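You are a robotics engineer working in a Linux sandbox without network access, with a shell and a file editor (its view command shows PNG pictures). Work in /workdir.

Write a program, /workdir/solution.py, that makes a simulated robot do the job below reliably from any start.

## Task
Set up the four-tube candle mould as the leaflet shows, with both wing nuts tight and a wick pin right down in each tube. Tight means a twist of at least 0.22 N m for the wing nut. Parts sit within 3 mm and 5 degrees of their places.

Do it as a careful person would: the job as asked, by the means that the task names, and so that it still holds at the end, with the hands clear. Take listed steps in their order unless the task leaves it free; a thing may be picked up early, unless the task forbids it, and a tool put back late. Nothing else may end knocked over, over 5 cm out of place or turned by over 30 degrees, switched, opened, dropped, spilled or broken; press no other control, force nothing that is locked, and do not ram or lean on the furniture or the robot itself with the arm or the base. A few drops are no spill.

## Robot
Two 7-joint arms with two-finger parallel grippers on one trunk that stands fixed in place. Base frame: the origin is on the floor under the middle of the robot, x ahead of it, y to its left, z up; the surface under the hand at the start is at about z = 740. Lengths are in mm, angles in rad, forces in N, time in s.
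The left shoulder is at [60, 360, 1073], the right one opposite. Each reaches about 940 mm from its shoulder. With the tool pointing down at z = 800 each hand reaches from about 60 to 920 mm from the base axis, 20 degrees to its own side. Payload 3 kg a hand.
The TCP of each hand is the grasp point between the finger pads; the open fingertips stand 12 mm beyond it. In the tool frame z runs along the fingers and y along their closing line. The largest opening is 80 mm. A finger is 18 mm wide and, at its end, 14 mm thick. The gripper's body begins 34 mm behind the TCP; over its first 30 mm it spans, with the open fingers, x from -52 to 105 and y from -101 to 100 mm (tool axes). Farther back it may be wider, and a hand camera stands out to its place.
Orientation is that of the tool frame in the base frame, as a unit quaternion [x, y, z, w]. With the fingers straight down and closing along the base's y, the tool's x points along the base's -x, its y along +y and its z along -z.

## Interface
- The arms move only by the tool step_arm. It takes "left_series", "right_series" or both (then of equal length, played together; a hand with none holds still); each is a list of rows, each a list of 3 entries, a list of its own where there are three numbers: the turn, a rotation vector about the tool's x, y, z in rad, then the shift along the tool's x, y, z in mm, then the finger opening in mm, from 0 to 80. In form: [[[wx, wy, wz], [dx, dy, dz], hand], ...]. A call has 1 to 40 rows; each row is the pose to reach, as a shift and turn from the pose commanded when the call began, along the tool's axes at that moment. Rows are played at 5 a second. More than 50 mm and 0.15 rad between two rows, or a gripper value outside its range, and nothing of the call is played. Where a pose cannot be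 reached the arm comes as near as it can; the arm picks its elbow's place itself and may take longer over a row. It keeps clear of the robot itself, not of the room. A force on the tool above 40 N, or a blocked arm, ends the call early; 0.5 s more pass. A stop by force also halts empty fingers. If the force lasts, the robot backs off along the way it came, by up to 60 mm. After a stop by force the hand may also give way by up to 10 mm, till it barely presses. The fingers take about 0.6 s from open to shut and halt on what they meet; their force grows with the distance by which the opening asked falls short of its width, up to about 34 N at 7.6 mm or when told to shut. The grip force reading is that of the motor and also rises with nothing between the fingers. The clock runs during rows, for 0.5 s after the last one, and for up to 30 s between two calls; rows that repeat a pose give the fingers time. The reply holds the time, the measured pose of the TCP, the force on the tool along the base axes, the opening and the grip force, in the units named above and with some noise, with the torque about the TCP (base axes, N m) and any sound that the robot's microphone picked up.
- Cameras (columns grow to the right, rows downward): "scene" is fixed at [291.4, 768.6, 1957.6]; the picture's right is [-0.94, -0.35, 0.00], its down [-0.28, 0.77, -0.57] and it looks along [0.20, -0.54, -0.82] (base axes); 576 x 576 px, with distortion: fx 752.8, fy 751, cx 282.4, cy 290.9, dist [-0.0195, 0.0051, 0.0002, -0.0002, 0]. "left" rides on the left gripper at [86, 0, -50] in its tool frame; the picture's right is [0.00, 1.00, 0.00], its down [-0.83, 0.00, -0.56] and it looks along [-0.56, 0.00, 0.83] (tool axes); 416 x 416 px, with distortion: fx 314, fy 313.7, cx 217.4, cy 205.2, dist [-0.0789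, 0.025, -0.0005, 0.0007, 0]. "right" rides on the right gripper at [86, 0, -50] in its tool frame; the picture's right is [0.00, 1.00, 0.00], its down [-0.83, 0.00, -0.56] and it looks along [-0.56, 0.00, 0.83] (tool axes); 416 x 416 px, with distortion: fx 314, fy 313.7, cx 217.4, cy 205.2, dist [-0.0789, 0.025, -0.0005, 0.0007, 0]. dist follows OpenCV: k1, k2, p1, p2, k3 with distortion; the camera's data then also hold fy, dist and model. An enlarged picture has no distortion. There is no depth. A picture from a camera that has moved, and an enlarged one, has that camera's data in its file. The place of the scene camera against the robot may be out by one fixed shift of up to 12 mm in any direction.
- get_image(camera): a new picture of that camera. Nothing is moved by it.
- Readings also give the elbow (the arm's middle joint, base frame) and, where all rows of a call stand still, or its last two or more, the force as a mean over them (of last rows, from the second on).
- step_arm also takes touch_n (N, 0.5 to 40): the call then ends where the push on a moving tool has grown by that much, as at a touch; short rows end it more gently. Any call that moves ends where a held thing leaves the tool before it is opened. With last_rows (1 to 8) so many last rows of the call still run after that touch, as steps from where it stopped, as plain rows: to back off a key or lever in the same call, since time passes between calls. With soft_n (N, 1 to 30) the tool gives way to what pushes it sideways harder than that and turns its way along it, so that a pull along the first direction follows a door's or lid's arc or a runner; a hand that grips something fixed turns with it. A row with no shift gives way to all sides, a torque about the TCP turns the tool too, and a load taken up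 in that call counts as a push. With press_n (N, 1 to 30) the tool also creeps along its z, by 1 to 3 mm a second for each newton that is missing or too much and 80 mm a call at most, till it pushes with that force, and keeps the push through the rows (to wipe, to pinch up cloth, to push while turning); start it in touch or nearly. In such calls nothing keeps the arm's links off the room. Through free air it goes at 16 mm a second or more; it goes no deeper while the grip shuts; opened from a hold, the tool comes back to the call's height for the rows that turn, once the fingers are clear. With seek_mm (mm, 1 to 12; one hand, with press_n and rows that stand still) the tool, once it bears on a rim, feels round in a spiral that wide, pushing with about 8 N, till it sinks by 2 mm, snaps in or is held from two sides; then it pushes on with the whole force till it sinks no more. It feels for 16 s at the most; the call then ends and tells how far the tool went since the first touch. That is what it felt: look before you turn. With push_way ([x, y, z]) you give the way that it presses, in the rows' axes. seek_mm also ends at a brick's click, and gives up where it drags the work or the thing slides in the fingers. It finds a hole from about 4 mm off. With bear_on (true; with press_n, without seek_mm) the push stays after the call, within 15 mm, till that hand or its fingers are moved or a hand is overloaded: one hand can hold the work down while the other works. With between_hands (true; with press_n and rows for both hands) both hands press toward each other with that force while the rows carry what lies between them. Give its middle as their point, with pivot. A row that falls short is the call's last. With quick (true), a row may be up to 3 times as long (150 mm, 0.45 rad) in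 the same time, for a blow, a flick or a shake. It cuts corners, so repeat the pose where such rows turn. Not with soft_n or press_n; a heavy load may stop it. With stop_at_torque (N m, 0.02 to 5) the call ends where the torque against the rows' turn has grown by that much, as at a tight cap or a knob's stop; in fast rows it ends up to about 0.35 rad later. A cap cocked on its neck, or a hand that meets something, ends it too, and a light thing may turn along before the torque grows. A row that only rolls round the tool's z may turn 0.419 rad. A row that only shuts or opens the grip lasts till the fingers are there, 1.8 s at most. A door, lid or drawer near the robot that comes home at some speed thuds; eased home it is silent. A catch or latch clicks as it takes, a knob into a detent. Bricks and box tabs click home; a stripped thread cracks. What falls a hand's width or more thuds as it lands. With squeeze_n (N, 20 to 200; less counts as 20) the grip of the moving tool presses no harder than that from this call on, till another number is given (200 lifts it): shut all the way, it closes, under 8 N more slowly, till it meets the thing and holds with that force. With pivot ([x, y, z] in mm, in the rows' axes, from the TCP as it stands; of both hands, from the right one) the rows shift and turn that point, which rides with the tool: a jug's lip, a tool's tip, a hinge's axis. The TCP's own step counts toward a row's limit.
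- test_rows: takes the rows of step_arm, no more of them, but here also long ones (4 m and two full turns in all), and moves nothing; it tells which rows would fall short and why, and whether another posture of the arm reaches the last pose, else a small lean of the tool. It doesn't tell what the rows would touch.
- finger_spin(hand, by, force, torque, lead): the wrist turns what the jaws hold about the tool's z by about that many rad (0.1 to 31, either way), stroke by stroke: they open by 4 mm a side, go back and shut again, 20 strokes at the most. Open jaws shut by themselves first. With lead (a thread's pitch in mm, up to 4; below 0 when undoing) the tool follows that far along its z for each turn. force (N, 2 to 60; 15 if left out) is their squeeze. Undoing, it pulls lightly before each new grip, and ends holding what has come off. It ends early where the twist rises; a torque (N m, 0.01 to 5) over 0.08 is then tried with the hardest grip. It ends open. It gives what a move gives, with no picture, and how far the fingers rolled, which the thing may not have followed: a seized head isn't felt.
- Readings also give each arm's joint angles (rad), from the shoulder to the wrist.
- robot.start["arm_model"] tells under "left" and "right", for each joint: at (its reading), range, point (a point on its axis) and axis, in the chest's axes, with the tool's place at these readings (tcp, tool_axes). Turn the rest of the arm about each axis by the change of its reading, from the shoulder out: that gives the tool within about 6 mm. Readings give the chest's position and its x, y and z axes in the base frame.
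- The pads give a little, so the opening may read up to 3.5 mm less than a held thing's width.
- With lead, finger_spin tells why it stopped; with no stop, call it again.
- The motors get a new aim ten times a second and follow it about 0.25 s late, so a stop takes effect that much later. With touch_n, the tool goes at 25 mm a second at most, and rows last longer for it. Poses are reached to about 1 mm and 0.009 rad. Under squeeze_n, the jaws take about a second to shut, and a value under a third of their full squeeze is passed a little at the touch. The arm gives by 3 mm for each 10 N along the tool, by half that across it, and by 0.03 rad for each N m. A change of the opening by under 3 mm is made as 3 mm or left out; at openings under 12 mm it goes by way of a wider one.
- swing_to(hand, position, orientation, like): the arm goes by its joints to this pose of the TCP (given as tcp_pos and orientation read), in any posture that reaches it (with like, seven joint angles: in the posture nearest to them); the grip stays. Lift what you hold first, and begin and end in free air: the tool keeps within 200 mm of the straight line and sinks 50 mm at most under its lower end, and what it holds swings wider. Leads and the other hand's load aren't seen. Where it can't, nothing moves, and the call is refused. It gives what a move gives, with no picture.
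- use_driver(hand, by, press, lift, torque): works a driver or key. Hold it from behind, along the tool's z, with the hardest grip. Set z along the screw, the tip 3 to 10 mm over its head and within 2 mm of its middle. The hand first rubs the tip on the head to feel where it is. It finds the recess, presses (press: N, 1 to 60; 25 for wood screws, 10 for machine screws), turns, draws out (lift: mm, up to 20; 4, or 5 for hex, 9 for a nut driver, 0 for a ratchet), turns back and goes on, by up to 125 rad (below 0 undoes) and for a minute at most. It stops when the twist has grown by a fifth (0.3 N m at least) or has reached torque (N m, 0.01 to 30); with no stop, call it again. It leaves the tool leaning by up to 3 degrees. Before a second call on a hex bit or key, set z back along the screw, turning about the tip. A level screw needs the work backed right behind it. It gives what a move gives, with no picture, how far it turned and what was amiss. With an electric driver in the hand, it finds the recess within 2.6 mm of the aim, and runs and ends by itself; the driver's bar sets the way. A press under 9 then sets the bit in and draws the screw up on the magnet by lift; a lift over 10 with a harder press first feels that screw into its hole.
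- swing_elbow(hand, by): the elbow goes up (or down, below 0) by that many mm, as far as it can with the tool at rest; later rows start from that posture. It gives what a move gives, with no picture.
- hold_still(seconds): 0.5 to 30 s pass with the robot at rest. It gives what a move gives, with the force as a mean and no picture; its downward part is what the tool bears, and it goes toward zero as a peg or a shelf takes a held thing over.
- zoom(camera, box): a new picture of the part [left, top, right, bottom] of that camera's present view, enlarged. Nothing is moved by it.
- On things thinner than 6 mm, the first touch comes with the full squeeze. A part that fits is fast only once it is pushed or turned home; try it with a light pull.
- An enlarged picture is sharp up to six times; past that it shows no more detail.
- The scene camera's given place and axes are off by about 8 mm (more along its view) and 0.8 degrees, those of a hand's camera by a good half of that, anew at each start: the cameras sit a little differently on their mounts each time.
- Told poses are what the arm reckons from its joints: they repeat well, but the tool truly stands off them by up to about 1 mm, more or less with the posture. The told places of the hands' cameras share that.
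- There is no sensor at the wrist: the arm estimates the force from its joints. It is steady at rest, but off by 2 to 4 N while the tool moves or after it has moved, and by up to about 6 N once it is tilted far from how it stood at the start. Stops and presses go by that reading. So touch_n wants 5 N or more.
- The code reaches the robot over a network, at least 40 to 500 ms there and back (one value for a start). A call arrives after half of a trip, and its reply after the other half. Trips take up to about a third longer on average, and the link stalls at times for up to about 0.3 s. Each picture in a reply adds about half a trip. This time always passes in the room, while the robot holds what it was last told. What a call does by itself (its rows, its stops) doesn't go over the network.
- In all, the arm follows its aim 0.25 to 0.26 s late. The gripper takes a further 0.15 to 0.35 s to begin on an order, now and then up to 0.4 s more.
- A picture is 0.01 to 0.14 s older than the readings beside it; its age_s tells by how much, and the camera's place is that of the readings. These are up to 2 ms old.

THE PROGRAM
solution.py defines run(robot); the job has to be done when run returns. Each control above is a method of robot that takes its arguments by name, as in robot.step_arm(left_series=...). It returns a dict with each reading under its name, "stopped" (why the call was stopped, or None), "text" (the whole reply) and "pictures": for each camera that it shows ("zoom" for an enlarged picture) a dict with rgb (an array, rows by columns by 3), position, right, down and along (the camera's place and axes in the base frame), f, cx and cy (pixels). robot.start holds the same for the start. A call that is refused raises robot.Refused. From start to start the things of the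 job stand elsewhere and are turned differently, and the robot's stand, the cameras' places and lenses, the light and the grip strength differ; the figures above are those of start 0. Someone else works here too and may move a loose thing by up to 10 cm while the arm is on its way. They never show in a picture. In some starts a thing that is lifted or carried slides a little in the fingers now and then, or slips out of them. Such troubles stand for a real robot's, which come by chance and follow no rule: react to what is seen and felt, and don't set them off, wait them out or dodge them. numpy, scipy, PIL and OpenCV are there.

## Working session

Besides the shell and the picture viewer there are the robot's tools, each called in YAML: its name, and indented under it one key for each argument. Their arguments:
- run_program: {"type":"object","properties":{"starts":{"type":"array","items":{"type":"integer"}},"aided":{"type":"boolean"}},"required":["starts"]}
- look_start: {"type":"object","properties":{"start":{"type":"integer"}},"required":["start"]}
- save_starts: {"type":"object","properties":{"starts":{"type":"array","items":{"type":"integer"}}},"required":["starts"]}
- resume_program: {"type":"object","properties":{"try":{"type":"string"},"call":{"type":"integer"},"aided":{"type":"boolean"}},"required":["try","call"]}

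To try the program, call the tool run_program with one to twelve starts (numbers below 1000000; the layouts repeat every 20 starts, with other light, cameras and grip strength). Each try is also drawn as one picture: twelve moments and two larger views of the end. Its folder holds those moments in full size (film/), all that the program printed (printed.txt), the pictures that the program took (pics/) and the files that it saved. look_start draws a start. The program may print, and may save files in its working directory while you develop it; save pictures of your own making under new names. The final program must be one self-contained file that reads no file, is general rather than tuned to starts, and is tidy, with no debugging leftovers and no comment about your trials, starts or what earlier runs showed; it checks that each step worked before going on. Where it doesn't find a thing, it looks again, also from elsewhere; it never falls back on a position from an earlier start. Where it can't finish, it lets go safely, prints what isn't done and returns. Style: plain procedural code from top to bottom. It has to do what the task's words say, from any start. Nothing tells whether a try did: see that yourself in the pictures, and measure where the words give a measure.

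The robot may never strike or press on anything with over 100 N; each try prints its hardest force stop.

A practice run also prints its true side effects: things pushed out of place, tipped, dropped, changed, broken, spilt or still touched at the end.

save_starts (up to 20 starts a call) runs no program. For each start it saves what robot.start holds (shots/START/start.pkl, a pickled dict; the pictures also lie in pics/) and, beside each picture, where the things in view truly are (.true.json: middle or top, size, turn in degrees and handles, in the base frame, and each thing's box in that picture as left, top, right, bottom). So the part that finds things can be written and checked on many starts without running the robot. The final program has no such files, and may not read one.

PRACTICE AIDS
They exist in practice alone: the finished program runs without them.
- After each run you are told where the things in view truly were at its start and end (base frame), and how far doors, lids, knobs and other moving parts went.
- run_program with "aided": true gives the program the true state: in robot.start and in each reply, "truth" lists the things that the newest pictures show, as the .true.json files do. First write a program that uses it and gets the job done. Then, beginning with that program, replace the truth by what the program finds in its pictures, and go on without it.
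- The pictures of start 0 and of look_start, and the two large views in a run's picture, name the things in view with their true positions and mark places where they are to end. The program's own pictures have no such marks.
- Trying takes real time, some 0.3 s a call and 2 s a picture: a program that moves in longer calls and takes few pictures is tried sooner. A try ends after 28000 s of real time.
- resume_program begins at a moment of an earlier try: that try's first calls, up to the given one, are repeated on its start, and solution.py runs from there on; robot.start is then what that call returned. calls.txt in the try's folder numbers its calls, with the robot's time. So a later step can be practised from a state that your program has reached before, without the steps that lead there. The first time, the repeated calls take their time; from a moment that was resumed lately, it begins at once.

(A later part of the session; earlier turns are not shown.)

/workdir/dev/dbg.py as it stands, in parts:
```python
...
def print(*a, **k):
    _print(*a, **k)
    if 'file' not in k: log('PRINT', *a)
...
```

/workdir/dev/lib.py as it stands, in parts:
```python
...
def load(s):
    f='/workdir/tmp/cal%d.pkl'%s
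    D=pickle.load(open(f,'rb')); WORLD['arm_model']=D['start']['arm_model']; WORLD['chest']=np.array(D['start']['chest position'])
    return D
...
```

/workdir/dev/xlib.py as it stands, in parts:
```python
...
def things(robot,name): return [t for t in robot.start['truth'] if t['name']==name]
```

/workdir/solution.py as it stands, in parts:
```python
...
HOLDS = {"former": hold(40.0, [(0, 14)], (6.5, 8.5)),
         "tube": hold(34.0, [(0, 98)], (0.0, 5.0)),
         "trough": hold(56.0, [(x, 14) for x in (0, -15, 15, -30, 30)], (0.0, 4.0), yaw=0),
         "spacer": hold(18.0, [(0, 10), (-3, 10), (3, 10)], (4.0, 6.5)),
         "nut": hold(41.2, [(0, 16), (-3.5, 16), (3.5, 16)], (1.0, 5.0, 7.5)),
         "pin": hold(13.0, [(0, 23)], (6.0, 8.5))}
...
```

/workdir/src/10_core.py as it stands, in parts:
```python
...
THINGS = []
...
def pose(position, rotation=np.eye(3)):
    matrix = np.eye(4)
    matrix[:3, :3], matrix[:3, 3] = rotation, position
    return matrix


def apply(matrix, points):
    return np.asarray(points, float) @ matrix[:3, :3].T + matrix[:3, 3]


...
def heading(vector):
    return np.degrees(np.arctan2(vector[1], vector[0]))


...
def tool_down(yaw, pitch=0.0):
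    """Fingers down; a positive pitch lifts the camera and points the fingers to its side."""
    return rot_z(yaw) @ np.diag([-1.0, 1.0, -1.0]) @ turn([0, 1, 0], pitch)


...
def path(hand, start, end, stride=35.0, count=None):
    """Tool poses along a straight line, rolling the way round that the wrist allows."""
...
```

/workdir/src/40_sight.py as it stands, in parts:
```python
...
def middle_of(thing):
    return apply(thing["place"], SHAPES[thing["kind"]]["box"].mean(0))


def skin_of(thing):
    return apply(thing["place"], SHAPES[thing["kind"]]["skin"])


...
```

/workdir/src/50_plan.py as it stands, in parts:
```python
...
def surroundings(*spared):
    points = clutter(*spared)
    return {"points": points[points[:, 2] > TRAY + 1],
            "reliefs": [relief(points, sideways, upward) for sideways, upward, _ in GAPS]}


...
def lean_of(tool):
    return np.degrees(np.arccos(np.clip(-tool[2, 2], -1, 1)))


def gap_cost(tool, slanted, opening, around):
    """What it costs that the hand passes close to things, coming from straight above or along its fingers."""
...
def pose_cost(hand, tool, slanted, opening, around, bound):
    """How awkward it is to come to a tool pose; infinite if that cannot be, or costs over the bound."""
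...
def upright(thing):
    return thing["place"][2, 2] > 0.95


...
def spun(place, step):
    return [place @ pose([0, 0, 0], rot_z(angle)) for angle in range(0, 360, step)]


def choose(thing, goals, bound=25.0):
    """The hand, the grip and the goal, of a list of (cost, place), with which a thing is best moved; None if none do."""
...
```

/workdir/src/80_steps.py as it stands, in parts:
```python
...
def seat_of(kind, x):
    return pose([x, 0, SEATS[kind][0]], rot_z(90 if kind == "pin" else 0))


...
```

```bash
cd /workdir; cat src/45_search.py src/20_calibrate.py; cat dev/t_plan.py dev/x_nut.py dev/lib.py dev/near.py
```

```text
# ---------------------------------------------------------------- finding things

def rest(height, tip, yaws, slack, cue=(-999, 999)):
    """One way to lie on the table: the origin's height, the turn about x, the yaws to try, how far such a guess
    may be off, and between which of its own heights the thing is best told."""
    return {"place": pose([0, 0, height], turn([1, 0, 0], tip)), "yaws": yaws, "slack": slack, "cue": cue}


FLOOR = (TABLE + TRAY) / 2
ROUND, HALF, FULL = [0], range(0, 180, 3), range(0, 360, 15)
RESTS = {
    "frame": [rest(TABLE, 0, HALF, (2, 2, 0.5, 0, 0, 2), (0, 15))],
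    "leaflet": [rest(TABLE, 0, range(-30, 31, 2), (3, 6, 0.5, 0, 0, 1.5), (0, 22))],
    "left tray": [rest(TABLE, 0, HALF, (2, 2, 0.3, 0, 0, 2))],
    "right tray": [rest(TABLE, 0, HALF, (2, 2, 0.3, 0, 0, 2))],
    "block": [rest(TRAY, 0, HALF, (2, 2, 1, 0, 0, 2))],
    "trough": [rest(FLOOR, 0, HALF, (2, 2, 2, 0, 0, 2))],
    "former": [rest(FLOOR, 0, ROUND, (2, 2, 2, 0, 0, 0)), rest(FLOOR + 20, 90, FULL, (2, 2, 2, 0, 0, 8)),
               rest(FLOOR + 30, 180, ROUND, (2, 2, 2, 0, 0, 0))],
    "tube": [rest(FLOOR, 0, ROUND, (2, 2, 2, 0, 0, 0)), rest(FLOOR + 17, 90, range(0, 180, 6), (3, 3, 2, 2, 2, 3))],
    "spacer": [rest(FLOOR, 0, ROUND, (2, 2, 2, 0, 0, 0)), rest(FLOOR + 9, 90, range(0, 180, 20), (2, 2, 2, 0, 0, 10))],
    "nut": [rest(FLOOR, 0, range(0, 180, 15), (2, 2, 2, 0, 0, 8)), rest(FLOOR + 8, 90, FULL, (2, 2, 2, 6, 6, 8))],
    "pin": [rest(TRAY + 127.5, 0, range(0, 180, 15), (2, 2, 2, 1.5, 1.5, 8), (-5, 99)),
            rest(TABLE + 9, 90, range(0, 360, 10), (2, 2, 3, 7, 7, 5), (-50, 99)),
            rest(TABLE + 17, 90, range(0, 360, 10), (2, 2, 3, 7, 7, 5), (-50, 99))],
}


def table_map(views, middle, half):
    """A chart of a part of the table, whose layers are made from the views as they are needed."""
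    xs, ys = (centre + np.arange(-reach, reach + 1.0, 2.0) for centre, reach in zip(middle, half))
    hidden = np.zeros((len(ys), len(xs)), bool)
    for leaflet in things("leaflet"):
        x, y, _ = np.moveaxis(apply(np.linalg.inv(leaflet["place"]), np.stack(np.broadcast_arrays(xs, ys[:, None], 0), -1)), -1, 0)
        hidden = (x > -5) & (np.abs(y) < 205)
    return {"views": views, "xs": xs, "ys": ys, "open": ~hidden, "layers": {}}


def layer(chart, height, colour):
    """What the views agree on at one height: a colour's sureness, or for None the edges."""
    if (height, colour) not in chart["layers"]:
        total, count = 0.0, 1.0
        for view in chart["views"]:
            image = colour_map(view, colour) if colour else view["rgb"]
            flat, seen = flattened(view, cv2.GaussianBlur(image, (0, 0), 0.5), chart["xs"], chart["ys"], height)
            if seen.any():
                seen = cv2.erode(seen.astype(np.float32), np.ones((3, 3)))[..., None]
                total = total + seen * (flat[..., None] if colour else edge_map(flat, 0.6, 1.0))
                count = count + seen
        blank = np.zeros((len(chart["ys"]), len(chart["xs"]), 1 if colour else 2), np.float32)
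        chart["layers"][height, colour] = blank + total / count
    return chart["layers"][height, colour]


def cues(kind, resting):
    """Marks by which a resting thing is told from above: colour, points, their weight and, on edges, directions."""
    thing, (low, high) = {"kind": kind, "place": resting["place"]}, resting["cue"]
    eye = middle_of(thing) + 600 * UP

    def plain(points):
        heights = apply(np.linalg.inv(thing["place"]), points)[:, 2]
        sights = sum(unhidden(points, eye + 120 * rot_z(yaw)[0], [thing]) for yaw in (45, 135, 225, 315))
        return (sights >= 3) & (heights >= low) & (heights <= high)

    points, ways = edges_of(thing, eye)
    kept = plain(points) & (np.abs(ways[:, 2]) < 0.7)
    marks = [(None, points[kept], 1 / kept.sum(), ways[kept])]
    colours = set(SHAPES[kind]["colours"]) - {"any"}
    for colour in sorted(colours):
        points = skin_of(thing)[SHAPES[kind]["colours"] == colour]
        points = points[plain(points)]
        marks.append((colour, points, 1 / len(colours) / len(points), None))
    return marks


def hints(chart, kind, resting, count):
    """The places at which the chart looks most like a thing that rests in this way."""
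    marks = cues(kind, resting)
    best = np.full((len(chart["ys"]), len(chart["xs"])), -9.0)
    best_yaw = np.zeros(best.shape)
    for yaw in resting["yaws"]:
        edges, colours = np.zeros((2,) + best.shape, np.float32)
        for colour, points, weight, ways in marks:
            cells = np.rint(points @ rot_z(yaw).T / [2, 2, 8 if colour else 4]).astype(int)
            values = np.ones((len(points), 1)) if colour else edge_codes((ways @ rot_z(yaw).T)[:, :2])
            half = np.abs(cells[:, :2]).max()
            for level in np.unique(cells[:, 2]):
                here = cells[:, 2] == level
                field = layer(chart, level * (8 if colour else 4), colour)
                for channel in range(values.shape[1]):
                    kernel = np.zeros((2 * half + 1, 2 * half + 1), np.float32)
                    np.add.at(kernel, (cells[here, 1] + half, cells[here, 0] + half), weight * values[here, channel])
                    total = colours if colour else edges
                    total += cv2.filter2D(field[..., channel], -1, kernel, borderType=cv2.BORDER_CONSTANT)
        score = edges * colours * chart["open"]
        best_yaw[score > best] = yaw
        best = np.maximum(best, score)
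    rows, columns = np.nonzero(best == cv2.dilate(best, np.ones((11, 11))))
    order = np.argsort(-best[rows, columns])[:count]
    return [(best[row, column], pose([chart["xs"][column], chart["ys"][row], 0], rot_z(best_yaw[row, column])) @ resting["place"])
            for row, column in zip(rows[order], columns[order])]


def best_views(views, thing, count):
    """Those views that show most of a thing, and from nearest."""
    points = skin_of(thing)[::20]
    worth = [in_sight(view, project(view, points)).mean() / np.linalg.norm(view["camera"][:3, 3] - points.mean(0))
             for view in views]
    return [views[k] for k in np.argsort(worth)[::-1][:count] if worth[k] > 0]


def overlap(thing, other):
    """Whether two things would take up the same room."""
    points = apply(np.linalg.inv(other["place"]), skin_of(thing)[::3])
    low, high = SHAPES[other["kind"]]["box"]
    if thing["kind"] == other["kind"]:
        return np.linalg.norm(skin_of(thing).mean(0) - skin_of(other).mean(0)) < 0.8 * (high - low).min() + 6
    points = points[((points > low) & (points < high)).all(1)]
    sunk = solid_at(SHAPES[other["kind"]]["pieces"], points + 2.5 * UP)
    return sunk.sum() > 0.02 * len(SHAPES[thing["kind"]]["skin"])


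def search(chart, kind, count):
    """Add up to so many things of a kind that the chart shows to the known ones, and return them."""
    likely, chosen = [], []
    for resting in RESTS[kind]:
        for hint, place in hints(chart, kind, resting, count + 3):
            thing = {"kind": kind, "place": place, "slack": resting["slack"]}
            views = best_views(chart["views"], thing, 5)
            fit(thing, views, resting["slack"])
            edges, sunk = support(thing, views), floor_at(middle_of(thing)) - skin_of(thing)[:, 2].min()
            if kind in HOLDS and kind != "pin" and abs(sunk) < 3:
                thing["place"] = shifted(thing["place"], sunk * UP)
            possible = kind not in HOLDS or sunk < (8 if kind == "pin" else 4) and not any(
                overlap(thing, other) for other in THINGS if (kind, other["kind"]) != ("pin", "block"))
            if possible and edges > 0.4 and colour_share(thing, views) > 0.24:
                likely.append((hint * edges, edges, thing))
        chosen = []
        for _, edges, thing in sorted(likely, key=lambda entry: -entry[0]):
            if len(chosen) < count and not any(overlap(thing, other) for _, other in chosen):
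                chosen.append((edges, thing))
        if len(chosen) == count and min(edges for edges, _ in chosen) > 0.53:
            break
    THINGS.extend(thing for _, thing in chosen)
    return [thing for _, thing in chosen]


# ---------------------------------------------------------------- where each camera sits on its hand

def in_sight(view, pixels):
    """Whether pixels lie in the picture and beside the fingers."""
    size = view["rgb"].shape[0]
    free = np.ones((size, size), np.uint8)
    for low, high in hand_boxes(view["opening"])[:4]:
        corners = np.stack(np.meshgrid(*np.array([low - 1.0, high + 1.0]).T), -1).reshape(-1, 3)
        outline = cv2.convexHull(project(view, apply(view["tool"], corners)).astype(np.int32))
        cv2.fillConvexPoly(free, outline, 0)
    free[[0, 1, -2, -1]] = free[:, [0, 1, -2, -1]] = 0
    index = np.clip(np.rint(pixels), 0, size - 1).astype(int)
    return free[index[..., 1], index[..., 0]] > 0


def flattened(view, image, xs, ys, height):
    """An image as it would look from straight above if all lay at one height, and where it is seen."""
    points = np.stack(np.broadcast_arrays(xs[None, :], ys[:, None], height), -1)
    pixels = project(view, points).astype(np.float32)
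    return cv2.remap(image, pixels[..., 0], pixels[..., 1], cv2.INTER_LINEAR), in_sight(view, pixels)


def follow_specks(views, middle, reach):
    """The pixels at which small features near the table show in each view; NaN where they do not."""
    xs, ys, half = middle[0] + np.arange(-280, 280), middle[1] + np.arange(-280, 280), 10
    maps, seen = [], []
    for view in views:
        grey, valid = flattened(view, np.sqrt(view["rgb"].mean(-1, dtype=np.float32)), xs, ys, TRAY)
        maps.append(cv2.GaussianBlur(grey, (0, 0), 1.0) - cv2.GaussianBlur(grey, (0, 0), 5.0))
        inner = cv2.erode(valid.astype(np.uint8), np.ones((25, 25), np.uint8))
        seen.append(inner * np.pad(np.ones((480, 480), np.uint8), 40))
    tracks = []
    for column, row in cv2.goodFeaturesToTrack(np.clip(maps[0], -0.4, 0.4), 500, 0.02, 12, mask=seen[0],
                                               blockSize=7).reshape(-1, 2).astype(int):
        patch = maps[0][row - half:row + half + 1, column - half:column + half + 1]
        track = np.full((len(views), 2), np.nan)
        for k, view in enumerate(views):
            wide = half + reach
            match = cv2.matchTemplate(maps[k][row - wide:row + wide + 1, column - wide:column + wide + 1], patch,
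                                      cv2.TM_CCOEFF_NORMED)
            _, best, _, (i, j) = cv2.minMaxLoc(match)
            if not seen[k][row, column] or best < 0.85 or min(i, j) == 0 or max(i, j) == 2 * reach:
                continue
            peak = match[j - 1:j + 2, i - 1:i + 2]
            skew = (peak[2, 2] + peak[0, 0] - peak[0, 2] - peak[2, 0]) / 4
            bend = np.array([[np.diff(peak[1], 2)[0], skew], [skew, np.diff(peak[:, 1], 2)[0]]])
            if np.linalg.eigvalsh(bend)[1] < -0.04:
                fine = np.linalg.solve(bend, [(peak[1, 0] - peak[1, 2]) / 2, (peak[0, 1] - peak[2, 1]) / 2])
                track[k] = project(view, [xs[column] + i - reach + fine[0], ys[row] + j - reach + fine[1], TRAY])
        if np.isfinite(track[:, 0]).sum() >= 3:
            tracks.append(track)
    return np.array(tracks)


def speck_errors(mount, views, tracks):
    """How far, in pixels, the rays to each speck miss the point that lies nearest to them all."""
    views = [mounted(view, mount) for view in views]
    seen = np.isfinite(tracks[..., 0])
    ways = np.stack([rays(view, np.nan_to_num(tracks[:, k], nan=200.0)) for k, view in enumerate(views)], 1)
    across = (np.eye(3) - ways[..., None] * ways[..., None, :]) * seen[..., None, None]
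    eyes = np.array([view["camera"][:3, 3] for view in views])
    points = np.linalg.solve(across.sum(1), np.einsum("ijkl,jl->ik", across, eyes)[..., None])[..., 0]
    return (np.stack([project(view, points) for view in views], 1) - tracks)[seen].ravel()


def calibrate(views, middle):
    """The camera's offset on its mount, from specks that several views share."""
    mount = np.zeros(6)
    for reach in (22, 5, 3):
        tracks = follow_specks([mounted(view, mount) for view in views], middle, reach)
        if len(tracks) < 12:
            raise Trouble("the hand's camera shows too little to tell how it is mounted")
        mount = least_squares(speck_errors, mount, loss="cauchy", f_scale=0.3, args=(views, tracks)).x
    return mount
import sys; sys.path.insert(0,'dev')
from lib import *
from multiprocessing import Pool
cv2.setNumThreads(1)
def sethand(h,T):
    ARM[h].update(pose=T,angles=posture(h,T))
    if ARM[h]['held']: ARM[h]['held']['place']=T@ARM[h]['hold']
def do(P,up):
    th=P['thing']; h=P['hand']; T0=P['tool']; hold=np.linalg.inv(T0)@th['place']; T1=P['goal']@np.linalg.inv(hold); sethand(OTHER[h],PARK[OTHER[h]])
    txt='%s%s%.1f/%d%s'%(th['kind'][:2],h[0].upper(),P['cost'],lean_of(T0),'s'*P['slanted'])
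    if not upright(th): txt+='>%d^%d'%(lean_of(T1),np.degrees(np.arccos(P['goal'][2,2]*.99999)))
    way=way_out(T0,P['slanted']); out=RUN_IN if P['slanted'] else 45
    if route(h,shifted(T0,out*way)) is None: txt+='(R0)'
    ARM[h].update(held=th,hold=hold); sethand(h,shifted(T0,out*way))
    if route(h,shifted(T1,up*UP)) is None: txt+='(R1)'
    sethand(h,T1); ARM[h]['held']=None; sethand(h,shifted(T1,50*UP))
    return txt
def one(s):
    D=load(s); THINGS[:]=pickle.load(open('tmp/things%d.pkl'%s,'rb')); o=[]; t0=time.time()
    for t in things('former','tube','spacer','nut','trough'): t['place']=shifted(t['place'],(floor_at(middle_of(t))-skin_of(t)[:,2].min())*UP)
    for h in HANDS: ARM[h]['held']=None; sethand(h,PARK[h])
    F=things('frame')[0]['place']
    steps=[('former',x) for x in (-78,78,-26,26)]+[('tube',x) for x in (-78,78,-26,26)]+[('trough',0)]+[(k,x) for k in ('spacer','nut') for x in STUDS]+[('pin',x) for x in SLOTS]
    for kind,x in steps:
        goal=F@seat_of(kind,x)
        for k in range(4):
            free=[t for t in things(kind) if not t.get('set')]; P=None
            ly=[t for t in free if not upright(t)]
            if kind=='pin' and ly:
                P=choose(ly[0],[(h/5,shifted(p,h*UP)) for xx in SLOTS for h in (3,12) for p in spun(F@seat_of('pin',xx),15)])
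                o.append('~'+do(P,150) if P else 'pinNONE'); ly[0]['place']=goal; ly[0]['set']=1; break
            for th in free:
                if upright(th): P=choose(th,[(0,p) for p in spun(goal,180 if kind in('trough','pin') else 15)],P['cost'] if P else 9) or P
            if P: 
                tx=do(P,SEATS[kind][1]+32); P['thing']['set']=1
                if P['cost']>5 or '(' in tx: o.append(tx)
                break
            for th in free: P=choose(th,resting_goals(th),P['cost'] if P else 25) or P
            if P is None: o.append(kind+'NONE'); free[0]['place']=goal; free[0]['set']=1; break
            o.append('~'+do(P,30)); th=P['thing']
            if th['place'][2,2]>0.8: th['place']=pose([*th['place'][:2,3],floor_at(th['place'][:3,3])],rot_z(heading(th['place'][:3,0])))
    print(s,'%.0fs'%(time.time()-t0),' '.join(o),flush=True)
with Pool(2) as p: p.map(one,eval(sys.argv[1]),1)
def run(robot):
    robot = Spy(robot); restore(robot); hand = 'right'
    nut = [t for t in things('nut') if t['place'][2, 3] > 850][0]; frame = things('frame')[0]
    def look():
        v = [close_up(robot, hand, skin_of(nut))]
        fit(nut, v, (1, 1, 3, 0, 0, 20)); fit(nut, v, (0.5, 0.5, 1, 0, 0, 4))
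        log('nut height %.2f yaw %.1f tool yaw %.1f z %.1f' % (height_over(nut, seat_of('nut', -125)), wrap(heading(nut['place'][:3, 0]) - 90, 180), tool_yaw(hand, ARM[hand]['pose']), ARM[hand]['pose'][2, 3]))
    def turnby(deg, step, **k):
        T = ARM[hand]['pose']; n = int(np.ceil(abs(deg) / step))
        return play(robot, {hand: [T @ pose([0, 0, 0], rot_z(deg * min(i, n) / n)) for i in range(1, n + 4)]}, **k)
    def rep(tag): log(tag, 'yaw %.1f' % tool_yaw(hand, ARM[hand]['pose']), 'M', ARM[hand]['moment'], 'F', ARM[hand]['force'], 'open', ARM[hand]['opening'])
    nut['place'] = ARM[hand]['pose'] @ ARM[hand]['hold']
    look()
    turnby(-180, 22); fingers(robot, hand, 0); turnby(180, 22, stop_at_torque=0.33); rep('fast'); fingers(robot, hand, 55); rep('open')
    turnby(-180, 22); rep('back')
    def still():
        play(robot, {hand: [ARM[hand]['pose']] * 2}); return ARM[hand]['moment'][2]
    for torque in (0.25, 0.33, 0.33, 0.45, 0.6, 0.8):
        fingers(robot, hand, 0); y = tool_yaw(hand, ARM[hand]['pose'])
        turnby(90, 6, stop_at_torque=torque); rep('stopped'); a = still()
        turnby(3, 3); b = still()
        fingers(robot, hand, 55); c = still(); log('asked', torque, 'turned %.0f' % (y - tool_yaw(hand, ARM[hand]['pose'])), 'twists %.2f %.2f' % (a - c, b - c))
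        nut['place'] = ARM[hand]['pose'] @ ARM[hand]['hold']; look()
        if ARM[hand]['angles'][6] > 0.4: turnby(-180, 22)
import sys,glob,pickle,time
import numpy as np,cv2
np.set_printoptions(precision=2,suppress=True,linewidth=200)
for _f in sorted(glob.glob('/workdir/src/*.py')): exec(compile(open(_f).read(),_f,'exec'))
def load(s):
    f='/workdir/tmp/cal%d.pkl'%s
    D=pickle.load(open(f,'rb')); WORLD['arm_model']=D['start']['arm_model']; WORLD['chest']=np.array(D['start']['chest position'])
    return D
def tile(ims,cols,out='/workdir/tmp/a.png',scale=1):
    if scale!=1: ims=[cv2.resize(np.ascontiguousarray(i),None,fx=scale,fy=scale,interpolation=cv2.INTER_AREA if scale<1 else cv2.INTER_CUBIC) for i in ims]
    h=max(i.shape[0] for i in ims); w=max(i.shape[1] for i in ims); rows=(len(ims)+cols-1)//cols
    M=np.zeros((h*rows,w*cols,3),np.uint8)
    for j,i in enumerate(ims):
        if i.ndim==2: i=np.dstack([i]*3)
        M[(j//cols)*h:(j//cols)*h+i.shape[0],(j%cols)*w:(j%cols)*w+i.shape[1]]=i
    cv2.imwrite(out,M[...,::-1])
from scipy.ndimage import map_coordinates,maximum_filter
from scipy.optimize import minimize
def _escore(v,P,T,s=0.8):
    u=project(v,P); t=unit(project(v,P+T*0.1)-u); n=t[...,::-1]*[1,-1]
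    if ('g',s) not in v: v['g',s]=cv2.GaussianBlur(v['rgb'].astype(np.float32),(0,0),s)
    im=v['g',s]; S=lambda u:np.stack([map_coordinates(im[...,k],[u[...,1],u[...,0]],order=1,mode='nearest') for k in range(3)],-1)
    return np.sqrt(np.linalg.norm(S(u+n*.7)-S(u-n*.7),axis=-1)+1)*((u>1)&(u<414)).all(-1)
def circ(x,y,z,r,n=90):
    a=np.arange(n)*2*np.pi/n
    return np.c_[x+r*np.cos(a),y+r*np.sin(a),z+0*a],np.c_[-np.sin(a),np.cos(a),0*a]
def fitc(cs,p0,ss=(3,0.8)):
    p=np.array(p0,float)
    for s in ss:
        f=lambda p:-sum(_escore(c,*circ(*p),s).mean() for c in cs)
        p=minimize(f,p,method='Nelder-Mead',options=dict(initial_simplex=p+np.r_[np.zeros((1,4)),np.eye(4)*0.3],xatol=.01)).x
    return p,-f(p)/len(cs)
def scanrz(cs,x,y,rs,zs,k=6):
    M=np.array([[np.mean([_escore(c,*circ(x,y,z,r,60)).mean() for c in cs]) for r in rs] for z in zs])
    I=np.argwhere(M==maximum_filter(M,5)); I=sorted(I,key=lambda i:-M[tuple(i)])[:k]
    for i,j in I: print('   z %.2f r %.2f score %.2f'%(zs[i],rs[j],M[i,j]))
def tri(cs,us):
    A=np.zeros((3,3));b=np.zeros(3)
    for c,u in zip(cs,us):
        d=rays(c,u)[0]; M=np.eye(3)-np.outer(d,d); A+=M; b+=M@c['camera'][:3,3]
    return np.linalg.solve(A,b)
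def onz(v,u,z):
    d=rays(v,u); e=v['camera'][:3,3]; return e+d*((z-e[2])/d[:,2:])
def draw(v,items,scale=1,col=(255,255,0)):
    im=cv2.resize(v['rgb'],None,fx=scale,fy=scale,interpolation=cv2.INTER_CUBIC)
    for t in items:
        _,u,_=outline_in(v,t)
        for p in np.rint((u+.5)*scale-.5).astype(int): im[max(p[1],0):p[1]+1,max(p[0],0):p[0]+1]=col
    return im
NAMES={'mould frame':'frame','tip former':'former','mould tube':'tube','pouring trough':'trough','spacer':'spacer','wing nut':'nut','wick pin':'pin'}
def oldviews(tag):
    L=pickle.load(open('/workdir/runs/005_start4/geo4.pkl','rb')); ARM['right'].update(pose=pose([0,0,5000]),opening=80)
    return [mounted(view_of('right',c),np.r_[-4.819,-1.052,10.381,3.082,1.263,0.514]) for c in L if c['tag']==tag and c['hand']=='right' and 'dist' not in c]
import sys; sys.path.insert(0,'/workdir/dev')
from lib import *
from scipy.spatial import cKDTree
def state(run,n=None):
    f=sorted(glob.glob('/workdir/runs/%s/state_*.pkl'%run))
    f=f[-1] if n is None else [x for x in f if int(x[-8:-4])==n][0]
    S=pickle.load(open(f,'rb')); ARM.update(S['ARM']); WORLD.update(S['WORLD']); THINGS[:]=S['THINGS']; return S
def nearest(T,opening,skip=None):
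    H=hand_skin(opening); tr=cKDTree(apply(T,H)); out=[]
    for t in THINGS:
        if t is skip: continue
        P=skin_of(t); d,i=tr.query(P); k=d.argmin()
        if d[k]<14: out.append((round(d[k],1),t['kind'],P[k].round(0).tolist(),H[i[k]].round(0).tolist()))
    for o in sorted(out): print('  ',o)
```

```bash
cd /workdir; cat layouts.txt | head -60; ls tmp shots | head -120; ls runs/010_start0 | head -30; cat dev/t_search.py
```

```text
=== start 0 [554.3, 299.8, 1000.7] [580.4, -225.0, 1012.7] [-0.1, -0.1, 1072.8] cam [ 291.4  768.6 1957.6] 753
   mould frame [576, 27, 821] [280.0, 85.0, 163.0] yaw -157.0 tilt 0 [740.0, 903.0] 
   mould tube [567, 380, 799] [34.0, 34.0, 110.0] yaw -89.0 tilt 0 [744.0, 854.0] 
   mould tube [569, 295, 799] [34.0, 34.0, 110.0] yaw -89.0 tilt 0 [744.0, 854.0] 
   mould tube [655, 418, 799] [34.0, 34.0, 110.0] yaw -22.0 tilt 0 [744.0, 854.0] 
   mould tube [659, 321, 799] [34.0, 34.0, 110.0] yaw 61.0 tilt 0 [744.0, 854.0] 
   pouring trough [555, -210, 756] [276.0, 56.0, 25.0] yaw 1.0 tilt 0 [744.0, 769.0] 
   spacer [592, -303, 752] [18.0, 18.0, 17.0] yaw -43.0 tilt 0 [744.0, 761.0] 
   spacer [676, -296, 752] [18.0, 18.0, 17.0] yaw 17.0 tilt 0 [744.0, 761.0] 
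   tip former [427, 377, 759] [40.0, 40.0, 30.0] yaw -89.0 tilt 0 [744.0, 774.0] 
   tip former [429, 292, 759] [40.0, 40.0, 30.0] yaw -89.0 tilt 0 [744.0, 774.0] 
   tip former [509, 376, 759] [40.0, 40.0, 30.0] yaw -62.0 tilt 0 [744.0, 774.0] 
   tip former [514, 305, 759] [40.0, 40.0, 30.0] yaw -4.0 tilt 0 [744.0, 774.0] 
   wick pin [500, -358, 826] [38.0, 13.0, 153.0] yaw -89.0 tilt 1 [749.0, 903.0] 
   wick pin [552, -357, 826] [38.0, 13.0, 153.0] yaw -89.0 tilt 1 [749.0, 903.0] 
   wick pin [603, -355, 826] [38.0, 13.0, 153.0] yaw -89.0 tilt 1 [749.0, 903.0] 
   wick pin [782, -234, 744] [38.0, 13.0, 153.0] yaw 38.0 tilt 88 [735.0, 754.0] 
=== start 1 [498.9, 259.6, 1026.6] [612.8, -202.5, 1016.6] [0.1, -0.1, 1073.1] cam [ 277.   295.5 1832.9] 528
   mould frame [603, 121, 821] [280.0, 85.0, 163.0] yaw 32.0 tilt 0 [740.0, 903.0] 
   mould tube [565, 405, 799] [34.0, 34.0, 110.0] yaw -137.0 tilt 0 [744.0, 854.0] 
   mould tube [569, 345, 799] [34.0, 34.0, 110.0] yaw -88.0 tilt 0 [744.0, 854.0] 
   mould tube [635, 433, 799] [34.0, 34.0, 110.0] yaw -88.0 tilt 0 [744.0, 854.0] 
   mould tube [639, 348, 799] [34.0, 34.0, 110.0] yaw -88.0 tilt 0 [744.0, 854.0] 
   pouring trough [556, -159, 756] [276.0, 56.0, 25.0] yaw 1.0 tilt 0 [744.0, 769.0] 
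   spacer [578, -218, 752] [18.0, 18.0, 17.0] yaw 127.0 tilt 0 [744.0, 761.0] 
   spacer [625, -223, 752] [18.0, 18.0, 17.0] yaw 111.0 tilt 0 [744.0, 761.0] 
   tip former [425, 425, 759] [40.0, 40.0, 30.0] yaw -88.0 tilt 0 [744.0, 774.0] 
   tip former [427, 299, 759] [40.0, 40.0, 30.0] yaw -109.0 tilt 0 [744.0, 774.0] 
   tip former [496, 483, 759] [40.0, 40.0, 30.0] yaw 69.0 tilt 0 [744.0, 774.0] 
   tip former [723, 425, 755] [40.0, 40.0, 30.0] yaw -159.0 tilt 0 [740.0, 770.0] 
   wick pin [500, -305, 826] [38.0, 13.0, 153.0] yaw -89.0 tilt 1 [749.0, 903.0] 
   wick pin [552, -305, 826] [38.0, 13.0, 153.0] yaw -89.0 tilt 1 [749.0, 903.0] 
   wick pin [604, -303, 826] [38.0, 13.0, 153.0] yaw -89.0 tilt 1 [749.0, 903.0] 
   wick pin [697, -309, 767] [38.0, 13.0, 153.0] yaw -8.0 tilt 106 [737.0, 797.0] 
=== start 2 [513.4, 164.3, 1036.1] [546.7, -253.2, 1074.0] [-0.1, 0.1, 1073.1] cam [  21.1 -115.7 1817.1] 596
   mould frame [475, 0, 821] [280.0, 85.0, 163.0] yaw 174.0 tilt 0 [740.0, 903.0] 
   mould tube [471, 312, 799] [34.0, 34.0, 110.0] yaw -68.0 tilt 0 [744.0, 854.0] 
   mould tube [489, 225, 799] [34.0, 34.0, 110.0] yaw -79.0 tilt 0 [744.0, 854.0] 
   mould tube [553, 325, 799] [34.0, 34.0, 110.0] yaw -90.0 tilt 0 [744.0, 854.0] 
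   mould tube [553, 240, 799] [34.0, 34.0, 110.0] yaw -90.0 tilt 0 [744.0, 854.0] 
   pouring trough [472, -259, 756] [276.0, 56.0, 25.0] yaw -10.0 tilt 0 [744.0, 769.0] 
   spacer [485, -342, 752] [18.0, 18.0, 17.0] yaw 83.0 tilt 0 [744.0, 761.0] 
   spacer [584, -334, 752] [18.0, 18.0, 17.0] yaw -125.0 tilt 0 [744.0, 761.0] 
   tip former [343, 325, 759] [40.0, 40.0, 30.0] yaw -90.0 tilt 0 [744.0, 774.0] 
   tip former [327, 218, 759] [40.0, 40.0, 30.0] yaw 87.0 tilt 0 [744.0, 774.0] 
   tip former [623, 289, 755] [40.0, 40.0, 30.0] yaw 54.0 tilt 0 [740.0, 770.0] 
   tip former [476, 385, 759] [40.0, 40.0, 30.0] yaw -7.0 tilt 0 [744.0, 774.0] 
   wick pin [392, -394, 826] [38.0, 13.0, 153.0] yaw -100.0 tilt 1 [749.0, 903.0] 
   wick pin [442, -403, 826] [38.0, 13.0, 153.0] yaw -100.0 tilt 1 [749.0, 903.0] 
   wick pin [493, -410, 826] [38.0, 13.0, 153.0] yaw -100.0 tilt 1 [749.0, 903.0] 
   wick pin [609, -407, 756] [38.0, 13.0, 153.0] yaw 149.0 tilt 98 [733.0, 780.0] 
=== start 3 [589.0, 199.2, 1060.0] [583.2, -251.9, 1088.3] [-0.0, 0.1, 1073.0] cam [ 116.1  776.2 1311. ] 633
   mould frame [556, -10, 821] [280.0, 85.0, 163.0] yaw -79.0 tilt 0 [740.0, 903.0] 
   mould tube [554, 296, 799] [34.0, 34.0, 110.0] yaw -76.0 tilt 0 [744.0, 854.0] 
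   mould tube [538, 237, 799] [34.0, 34.0, 110.0] yaw -90.0 tilt 0 [744.0, 854.0] 
   mould tube [610, 340, 799] [34.0, 34.0, 110.0] yaw 83.0 tilt 0 [744.0, 854.0] 
   mould tube [608, 237, 799] [34.0, 34.0, 110.0] yaw -90.0 tilt 0 [744.0, 854.0] 
   pouring trough [503, -257, 756] [276.0, 56.0, 25.0] yaw 0.0 tilt 0 [744.0, 769.0] 
   spacer [533, -351, 752] [18.0, 18.0, 17.0] yaw -93.0 tilt 0 [744.0, 761.0] 
   spacer [556, -308, 752] [18.0, 18.0, 17.0] yaw -4.0 tilt 0 [744.0, 761.0] 
shots:
0
1
10
11
12
13
14
15
16
17
18
19
2
3
4
5
6
7
8
9

tmp:
a.png
b.png
cal0.pkl
cal1.pkl
cal10.pkl
cal11.pkl
cal12.pkl
cal13.pkl
cal14.pkl
cal15.pkl
cal16.pkl
cal17.pkl
cal18.pkl
cal19.pkl
cal2.pkl
cal3.pkl
cal4.pkl
cal5.pkl
cal6.pkl
cal7.pkl
cal8.pkl
cal9.pkl
found0.pkl
found1.pkl
found10.pkl
found11.pkl
found12.pkl
found13.pkl
found14.pkl
found15.pkl
found16.pkl
found17.pkl
found18.pkl
found19.pkl
found2.pkl
found3.pkl
found4.pkl
found5.pkl
found6.pkl
found7.pkl
found8.pkl
found9.pkl
frame.png
leaf.png
m0.png
m1.png
m2.png
m3.png
mount0.pkl
mount10.pkl
nut.png
o.txt
o1
o2
pin.png
t.py
things0.pkl
things1.pkl
things10.pkl
things11.pkl
things12.pkl
things13.pkl
things14.pkl
things15.pkl
things16.pkl
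things17.pkl
things18.pkl
things19.pkl
things2.pkl
things3.pkl
things4.pkl
things5.pkl
things6.pkl
things7.pkl
things8.pkl
things9.pkl
tray.png
trough.png
calls.txt
film.png
fits
log.txt
printed.txt
solution.py
state_0022.pkl
state_0036.pkl
state_0050.pkl
state_0065.pkl
state_0081.pkl
state_0095.pkl
state_0109.pkl
state_0123.pkl
state_0137.pkl
state_0152.pkl
state_0166.pkl
state_0181.pkl
import sys; sys.path.insert(0,'dev')
from lib import *
from multiprocessing import Pool
cv2.setNumThreads(1)
N=dict(frame=1,leaflet=1,block=1,trough=1,former=4,tube=4,spacer=2,nut=2,pin=4); N['left tray']=N['right tray']=1
def one(s):
    D=load(s); V=D['views']; t=time.time(); o=[]
    THINGS.clear(); search(table_map(V[2:4]+V[10:],(760,0),(150,330)),'leaflet',1)
    ch={'l':table_map(V[0::2],(560,330),(300,240)),'r':table_map(V[1::2],(600,-290),(340,260)),'m':table_map(V[2:4]+V[10:],(560,30),(200,260))}
    for kind,c in (('frame','m'),('left tray','l'),('right tray','r'),('tube','l'),('former','l'),('block','r'),('trough','r'),('pin','r'),('spacer','r'),('nut','r')):
        F=search(ch[c],kind,N[kind])
        if len(F)<N[kind]: o.append('few '+kind)
        for u in D['truth']:
            if NAMES.get(u['name'])==kind:
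                d=min([np.linalg.norm(middle_of(f)-u['centre']) for f in F]+[999])
                if d>4: o.append('%s %.1f'%(kind,d))
    pickle.dump(THINGS,open('tmp/things%d.pkl'%s,'wb')); print(s,'%.0fs'%(time.time()-t),o,flush=True)
with Pool(2) as p: p.map(one,eval(sys.argv[1]),1)
```

View /workdir/start0/pics/000_scene.png

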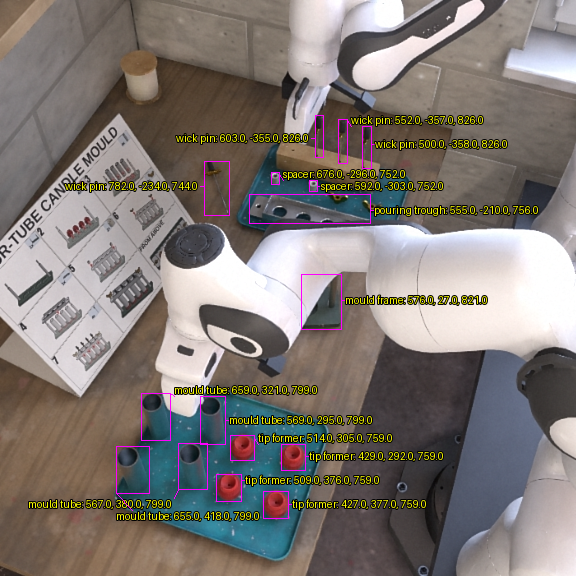

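View /workdir/tmp/leaf.png

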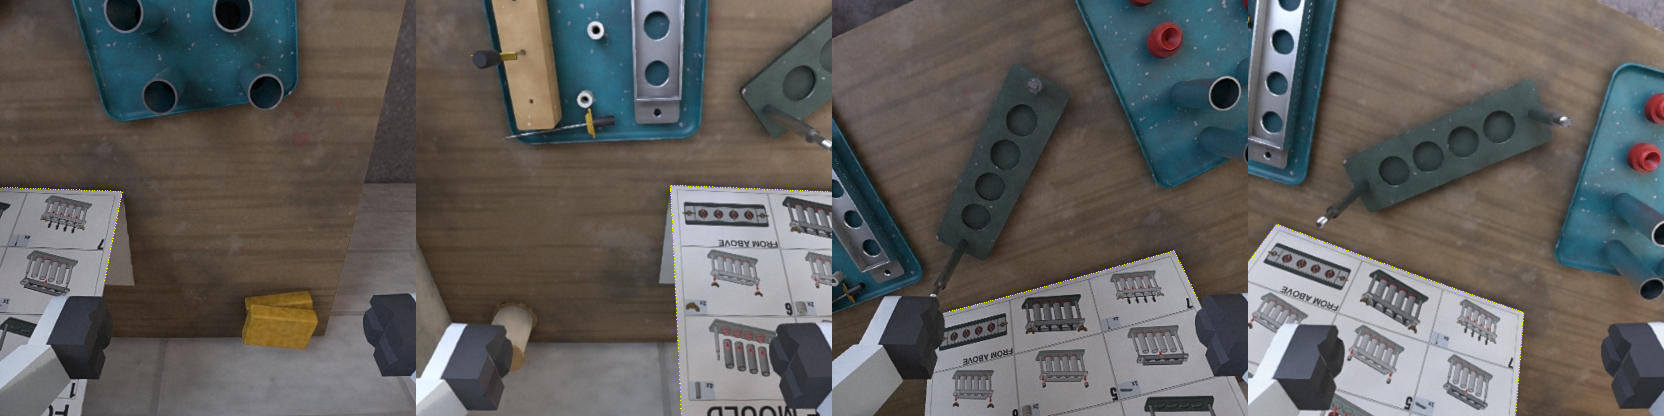

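```bash
cd /workdir; export OMP_NUM_THREADS=1 OPENBLAS_NUM_THREADS=1; nproc; cat > tmp/t.py <<'E'
import sys; sys.path.insert(0,'dev')
from lib import *
for s in range(20):
    T=pickle.load(open('tmp/things%d.pkl'%s,'rb')); THINGS[:]=T
    o=[]
    for t in T:
        if t['kind'] in HOLDS and not upright(t):
            P=t['place']; o.append('%s@%s ax(yaw %.0f, tilt %.0f) roll %.0f zmin %.0f'%(t['kind'],np.round(middle_of(t)).astype(int).tolist(),heading(P[:3,2]),np.degrees(np.arccos(P[2,2])),np.degrees(np.arctan(-P[2,0]/(P[2,1]+1e-9))),skin_of(t)[:,2].min()))
    F=things('frame')[0]['place']
    print(s,'frame',np.round(F[:2,3]),'%.0f'%heading(F[:3,0]),len(T),'|',' ; '.join(o))
E
python3 tmp/t.py
```

```text
1
0 frame [576.  27.] 23 22 | pin@[781, -234, 747] ax(yaw -53, tilt 87) roll 3 zmin 742
1 frame [603. 121.] 32 22 | pin@[699, -311, 766] ax(yaw -100, tilt 106) roll 5 zmin 739 ; nut@[421, -244, 750] ax(yaw 153, tilt 88) roll 13 zmin 742
2 frame [475.  -0.] 174 22 | pin@[609, -406, 757] ax(yaw 61, tilt 98) roll -18 zmin 740
3 frame [555. -10.] 101 22 | pin@[704, -370, 751] ax(yaw 46, tilt 93) roll -17 zmin 741 ; nut@[431, -345, 750] ax(yaw -156, tilt 86) roll 12 zmin 741
4 frame [479.  19.] 140 22 | nut@[421, -274, 752] ax(yaw 4, tilt 94) roll -0 zmin 744
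5 frame [516.  41.] 86 22 | nut@[369, -299, 752] ax(yaw 115, tilt 89) roll 1 zmin 744
6 frame [499.  63.] 156 22 | pin@[593, -333, 754] ax(yaw 118, tilt 93) roll -8 zmin 743 ; nut@[423, -271, 752] ax(yaw -156, tilt 85) roll -0 zmin 743
7 frame [543.  74.] 80 22 | pin@[703, -251, 753] ax(yaw -15, tilt 93) roll 2 zmin 742
8 frame [486.  31.] 94 22 | pin@[679, -316, 745] ax(yaw -46, tilt 88) roll 4 zmin 740
9 frame [601.  -1.] 162 22 | pin@[741, -294, 753] ax(yaw 4, tilt 94) roll -5 zmin 741
10 frame [499. -14.] 28 22 | pin@[612, -378, 755] ax(yaw 105, tilt 94) roll 2 zmin 743
11 frame [574.  76.] 54 22 | pin@[692, -281, 751] ax(yaw -63, tilt 94) roll 17 zmin 740 ; nut@[374, -253, 752] ax(yaw 156, tilt 88) roll 0 zmin 743
12 frame [642. 168.] 7 22 | pin@[841, -259, 747] ax(yaw -58, tilt 88) roll 3 zmin 742 ; nut@[567, -219, 752] ax(yaw 124, tilt 86) roll 2 zmin 743
13 frame [580. 151.] 159 22 | pin@[833, -235, 748] ax(yaw 102, tilt 88) roll -18 zmin 741
14 frame [483.  98.] 99 22 | pin@[652, -304, 745] ax(yaw -80, tilt 88) roll 8 zmin 741
15 frame [488. -18.] 132 22 | pin@[599, -380, 752] ax(yaw 98, tilt 92) roll 3 zmin 743 ; nut@[402, -318, 752] ax(yaw 114, tilt 90) roll 1 zmin 744 ; nut@[331, -342, 751] ax(yaw 171, tilt 86) roll 0 zmin 743
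16 frame [480. -83.] 178 22 | 
17 frame [530. -27.] 68 22 | pin@[716, -379, 746] ax(yaw 113, tilt 87) roll -5 zmin 740
18 frame [536.  25.] 164 22 | 
19 frame [573.   9.] 152 22 | pin@[691, -304, 751] ax(yaw 85, tilt 90) roll -5 zmin 744 ; nut@[415, -286, 751] ax(yaw -75, tilt 88) roll -1 zmin 743
```

```bash
cd /workdir; export OMP_NUM_THREADS=1 OPENBLAS_NUM_THREADS=1; cat > tmp/t.py <<'E'
import sys; sys.path.insert(0,'dev')
from lib import *
import cProfile,pstats
s=0
D=load(s); THINGS[:]=pickle.load(open('tmp/things%d.pkl'%s,'rb'))
F=things('frame')[0]['place']
def f():
    P=None
    for th in things('former'):
        t=time.time(); P=choose(th,[(0,p) for p in spun(F@seat_of('former',-78),15)],P['cost'] if P else 9) or P
        print(P['cost'],lean_of(P['tool']),P['opening'],P['slanted'],time.time()-t)
    return P
pr=cProfile.Profile(); pr.enable(); P=f(); pr.disable(); pstats.Stats(pr).sort_stats('cumtime').print_stats(12)
th=P['thing']; around=surroundings(th)
for pitch in (0,6,12,21,-6,-12,-21):
    o=[]
    for yaw in range(-180,180,15):
        T=pose(apply(F,[-78,0,20]),tool_down(yaw,pitch))@pose([0,0,-8.5])
        o.append((pose_cost('left',T,False,48,around,25),gap_cost(T,False,48,around),yaw))
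    print(pitch,[(round(a,1),b,c) for a,b,c in sorted(o)[:4]])
E
python3 tmp/t.py
```

```text
Traceback (most recent call last):
  File "/workdir/tmp/t.py", line 13, in <module>
    pr=cProfile.Profile(); pr.enable(); P=f(); pr.disable(); pstats.Stats(pr).sort_stats('cumtime').print_stats(12)
                                          ~^^
  File "/workdir/tmp/t.py", line 11, in f
    print(P['cost'],lean_of(P['tool']),P['opening'],P['slanted'],time.time()-t)
          ~^^^^^^^^
TypeError: 'NoneType' object is not subscriptable
```

```bash
cd /workdir; export OMP_NUM_THREADS=1 OPENBLAS_NUM_THREADS=1; sed -i 's/else 9) or P/else 25) or P/; s/        print(P\[/        if P: print(P[/' tmp/t.py; python3 tmp/t.py
```

```text
11.081112374904581 5.9999999999999645 54 True 3.351022243499756
11.081112374904581 5.9999999999999645 54 True 2.3165183067321777
5.477278435452401 6.000000000000086 54 False 6.252270936965942
5.477278435452401 6.000000000000086 54 False 6.226078271865845
         12473213 function calls in 18.146 seconds

   Ordered by: cumulative time
   List reduced from 171 to 12 due to restriction <12>

   ncalls  tottime  percall  cumtime  percall filename:lineno(function)
        1    0.001    0.001   18.146   18.146 /workdir/tmp/t.py:7(f)
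        4    0.127    0.032   18.143    4.536 /workdir/src/50_plan.py:223(choose)
    14016    0.202    0.000   17.396    0.001 /workdir/src/50_plan.py:101(pose_cost)
    10008    0.676    0.000    8.094    0.001 /workdir/src/50_plan.py:85(gap_cost)
     3494    1.210    0.000    7.346    0.002 /workdir/src/10_core.py:84(posture)
    10008    0.012    0.000    3.200    0.000 {built-in method builtins.sum}
    44126    3.108    0.000    3.187    0.000 /workdir/src/50_plan.py:94(<genexpr>)
    11680    1.710    0.000    2.954    0.000 /workdir/src/50_plan.py:38(cells_of)
    22762    1.096    0.000    2.388    0.000 /workdir/src/10_core.py:72(forward)
   191254    2.079    0.000    2.153    0.000 /workdir/src/10_core.py:39(apply)


0 [(inf, inf, -180), (inf, inf, -165), (inf, inf, -150), (inf, inf, -135)]
6 [(np.float64(4.7), 4.3, -15), (np.float64(4.9), 4.3, 60), (inf, inf, -180), (inf, inf, -165)]
12 [(inf, inf, -180), (inf, inf, -165), (inf, inf, -150), (inf, inf, -135)]
21 [(inf, inf, -180), (inf, inf, -165), (inf, inf, -150), (inf, inf, -135)]
-6 [(inf, inf, -180), (inf, inf, -165), (inf, inf, -150), (inf, inf, -135)]
-12 [(inf, inf, -180), (inf, inf, -165), (inf, inf, -150), (inf, inf, -135)]
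-21 [(inf, inf, -180), (inf, inf, -165), (inf, inf, -150), (inf, inf, -135)]
```

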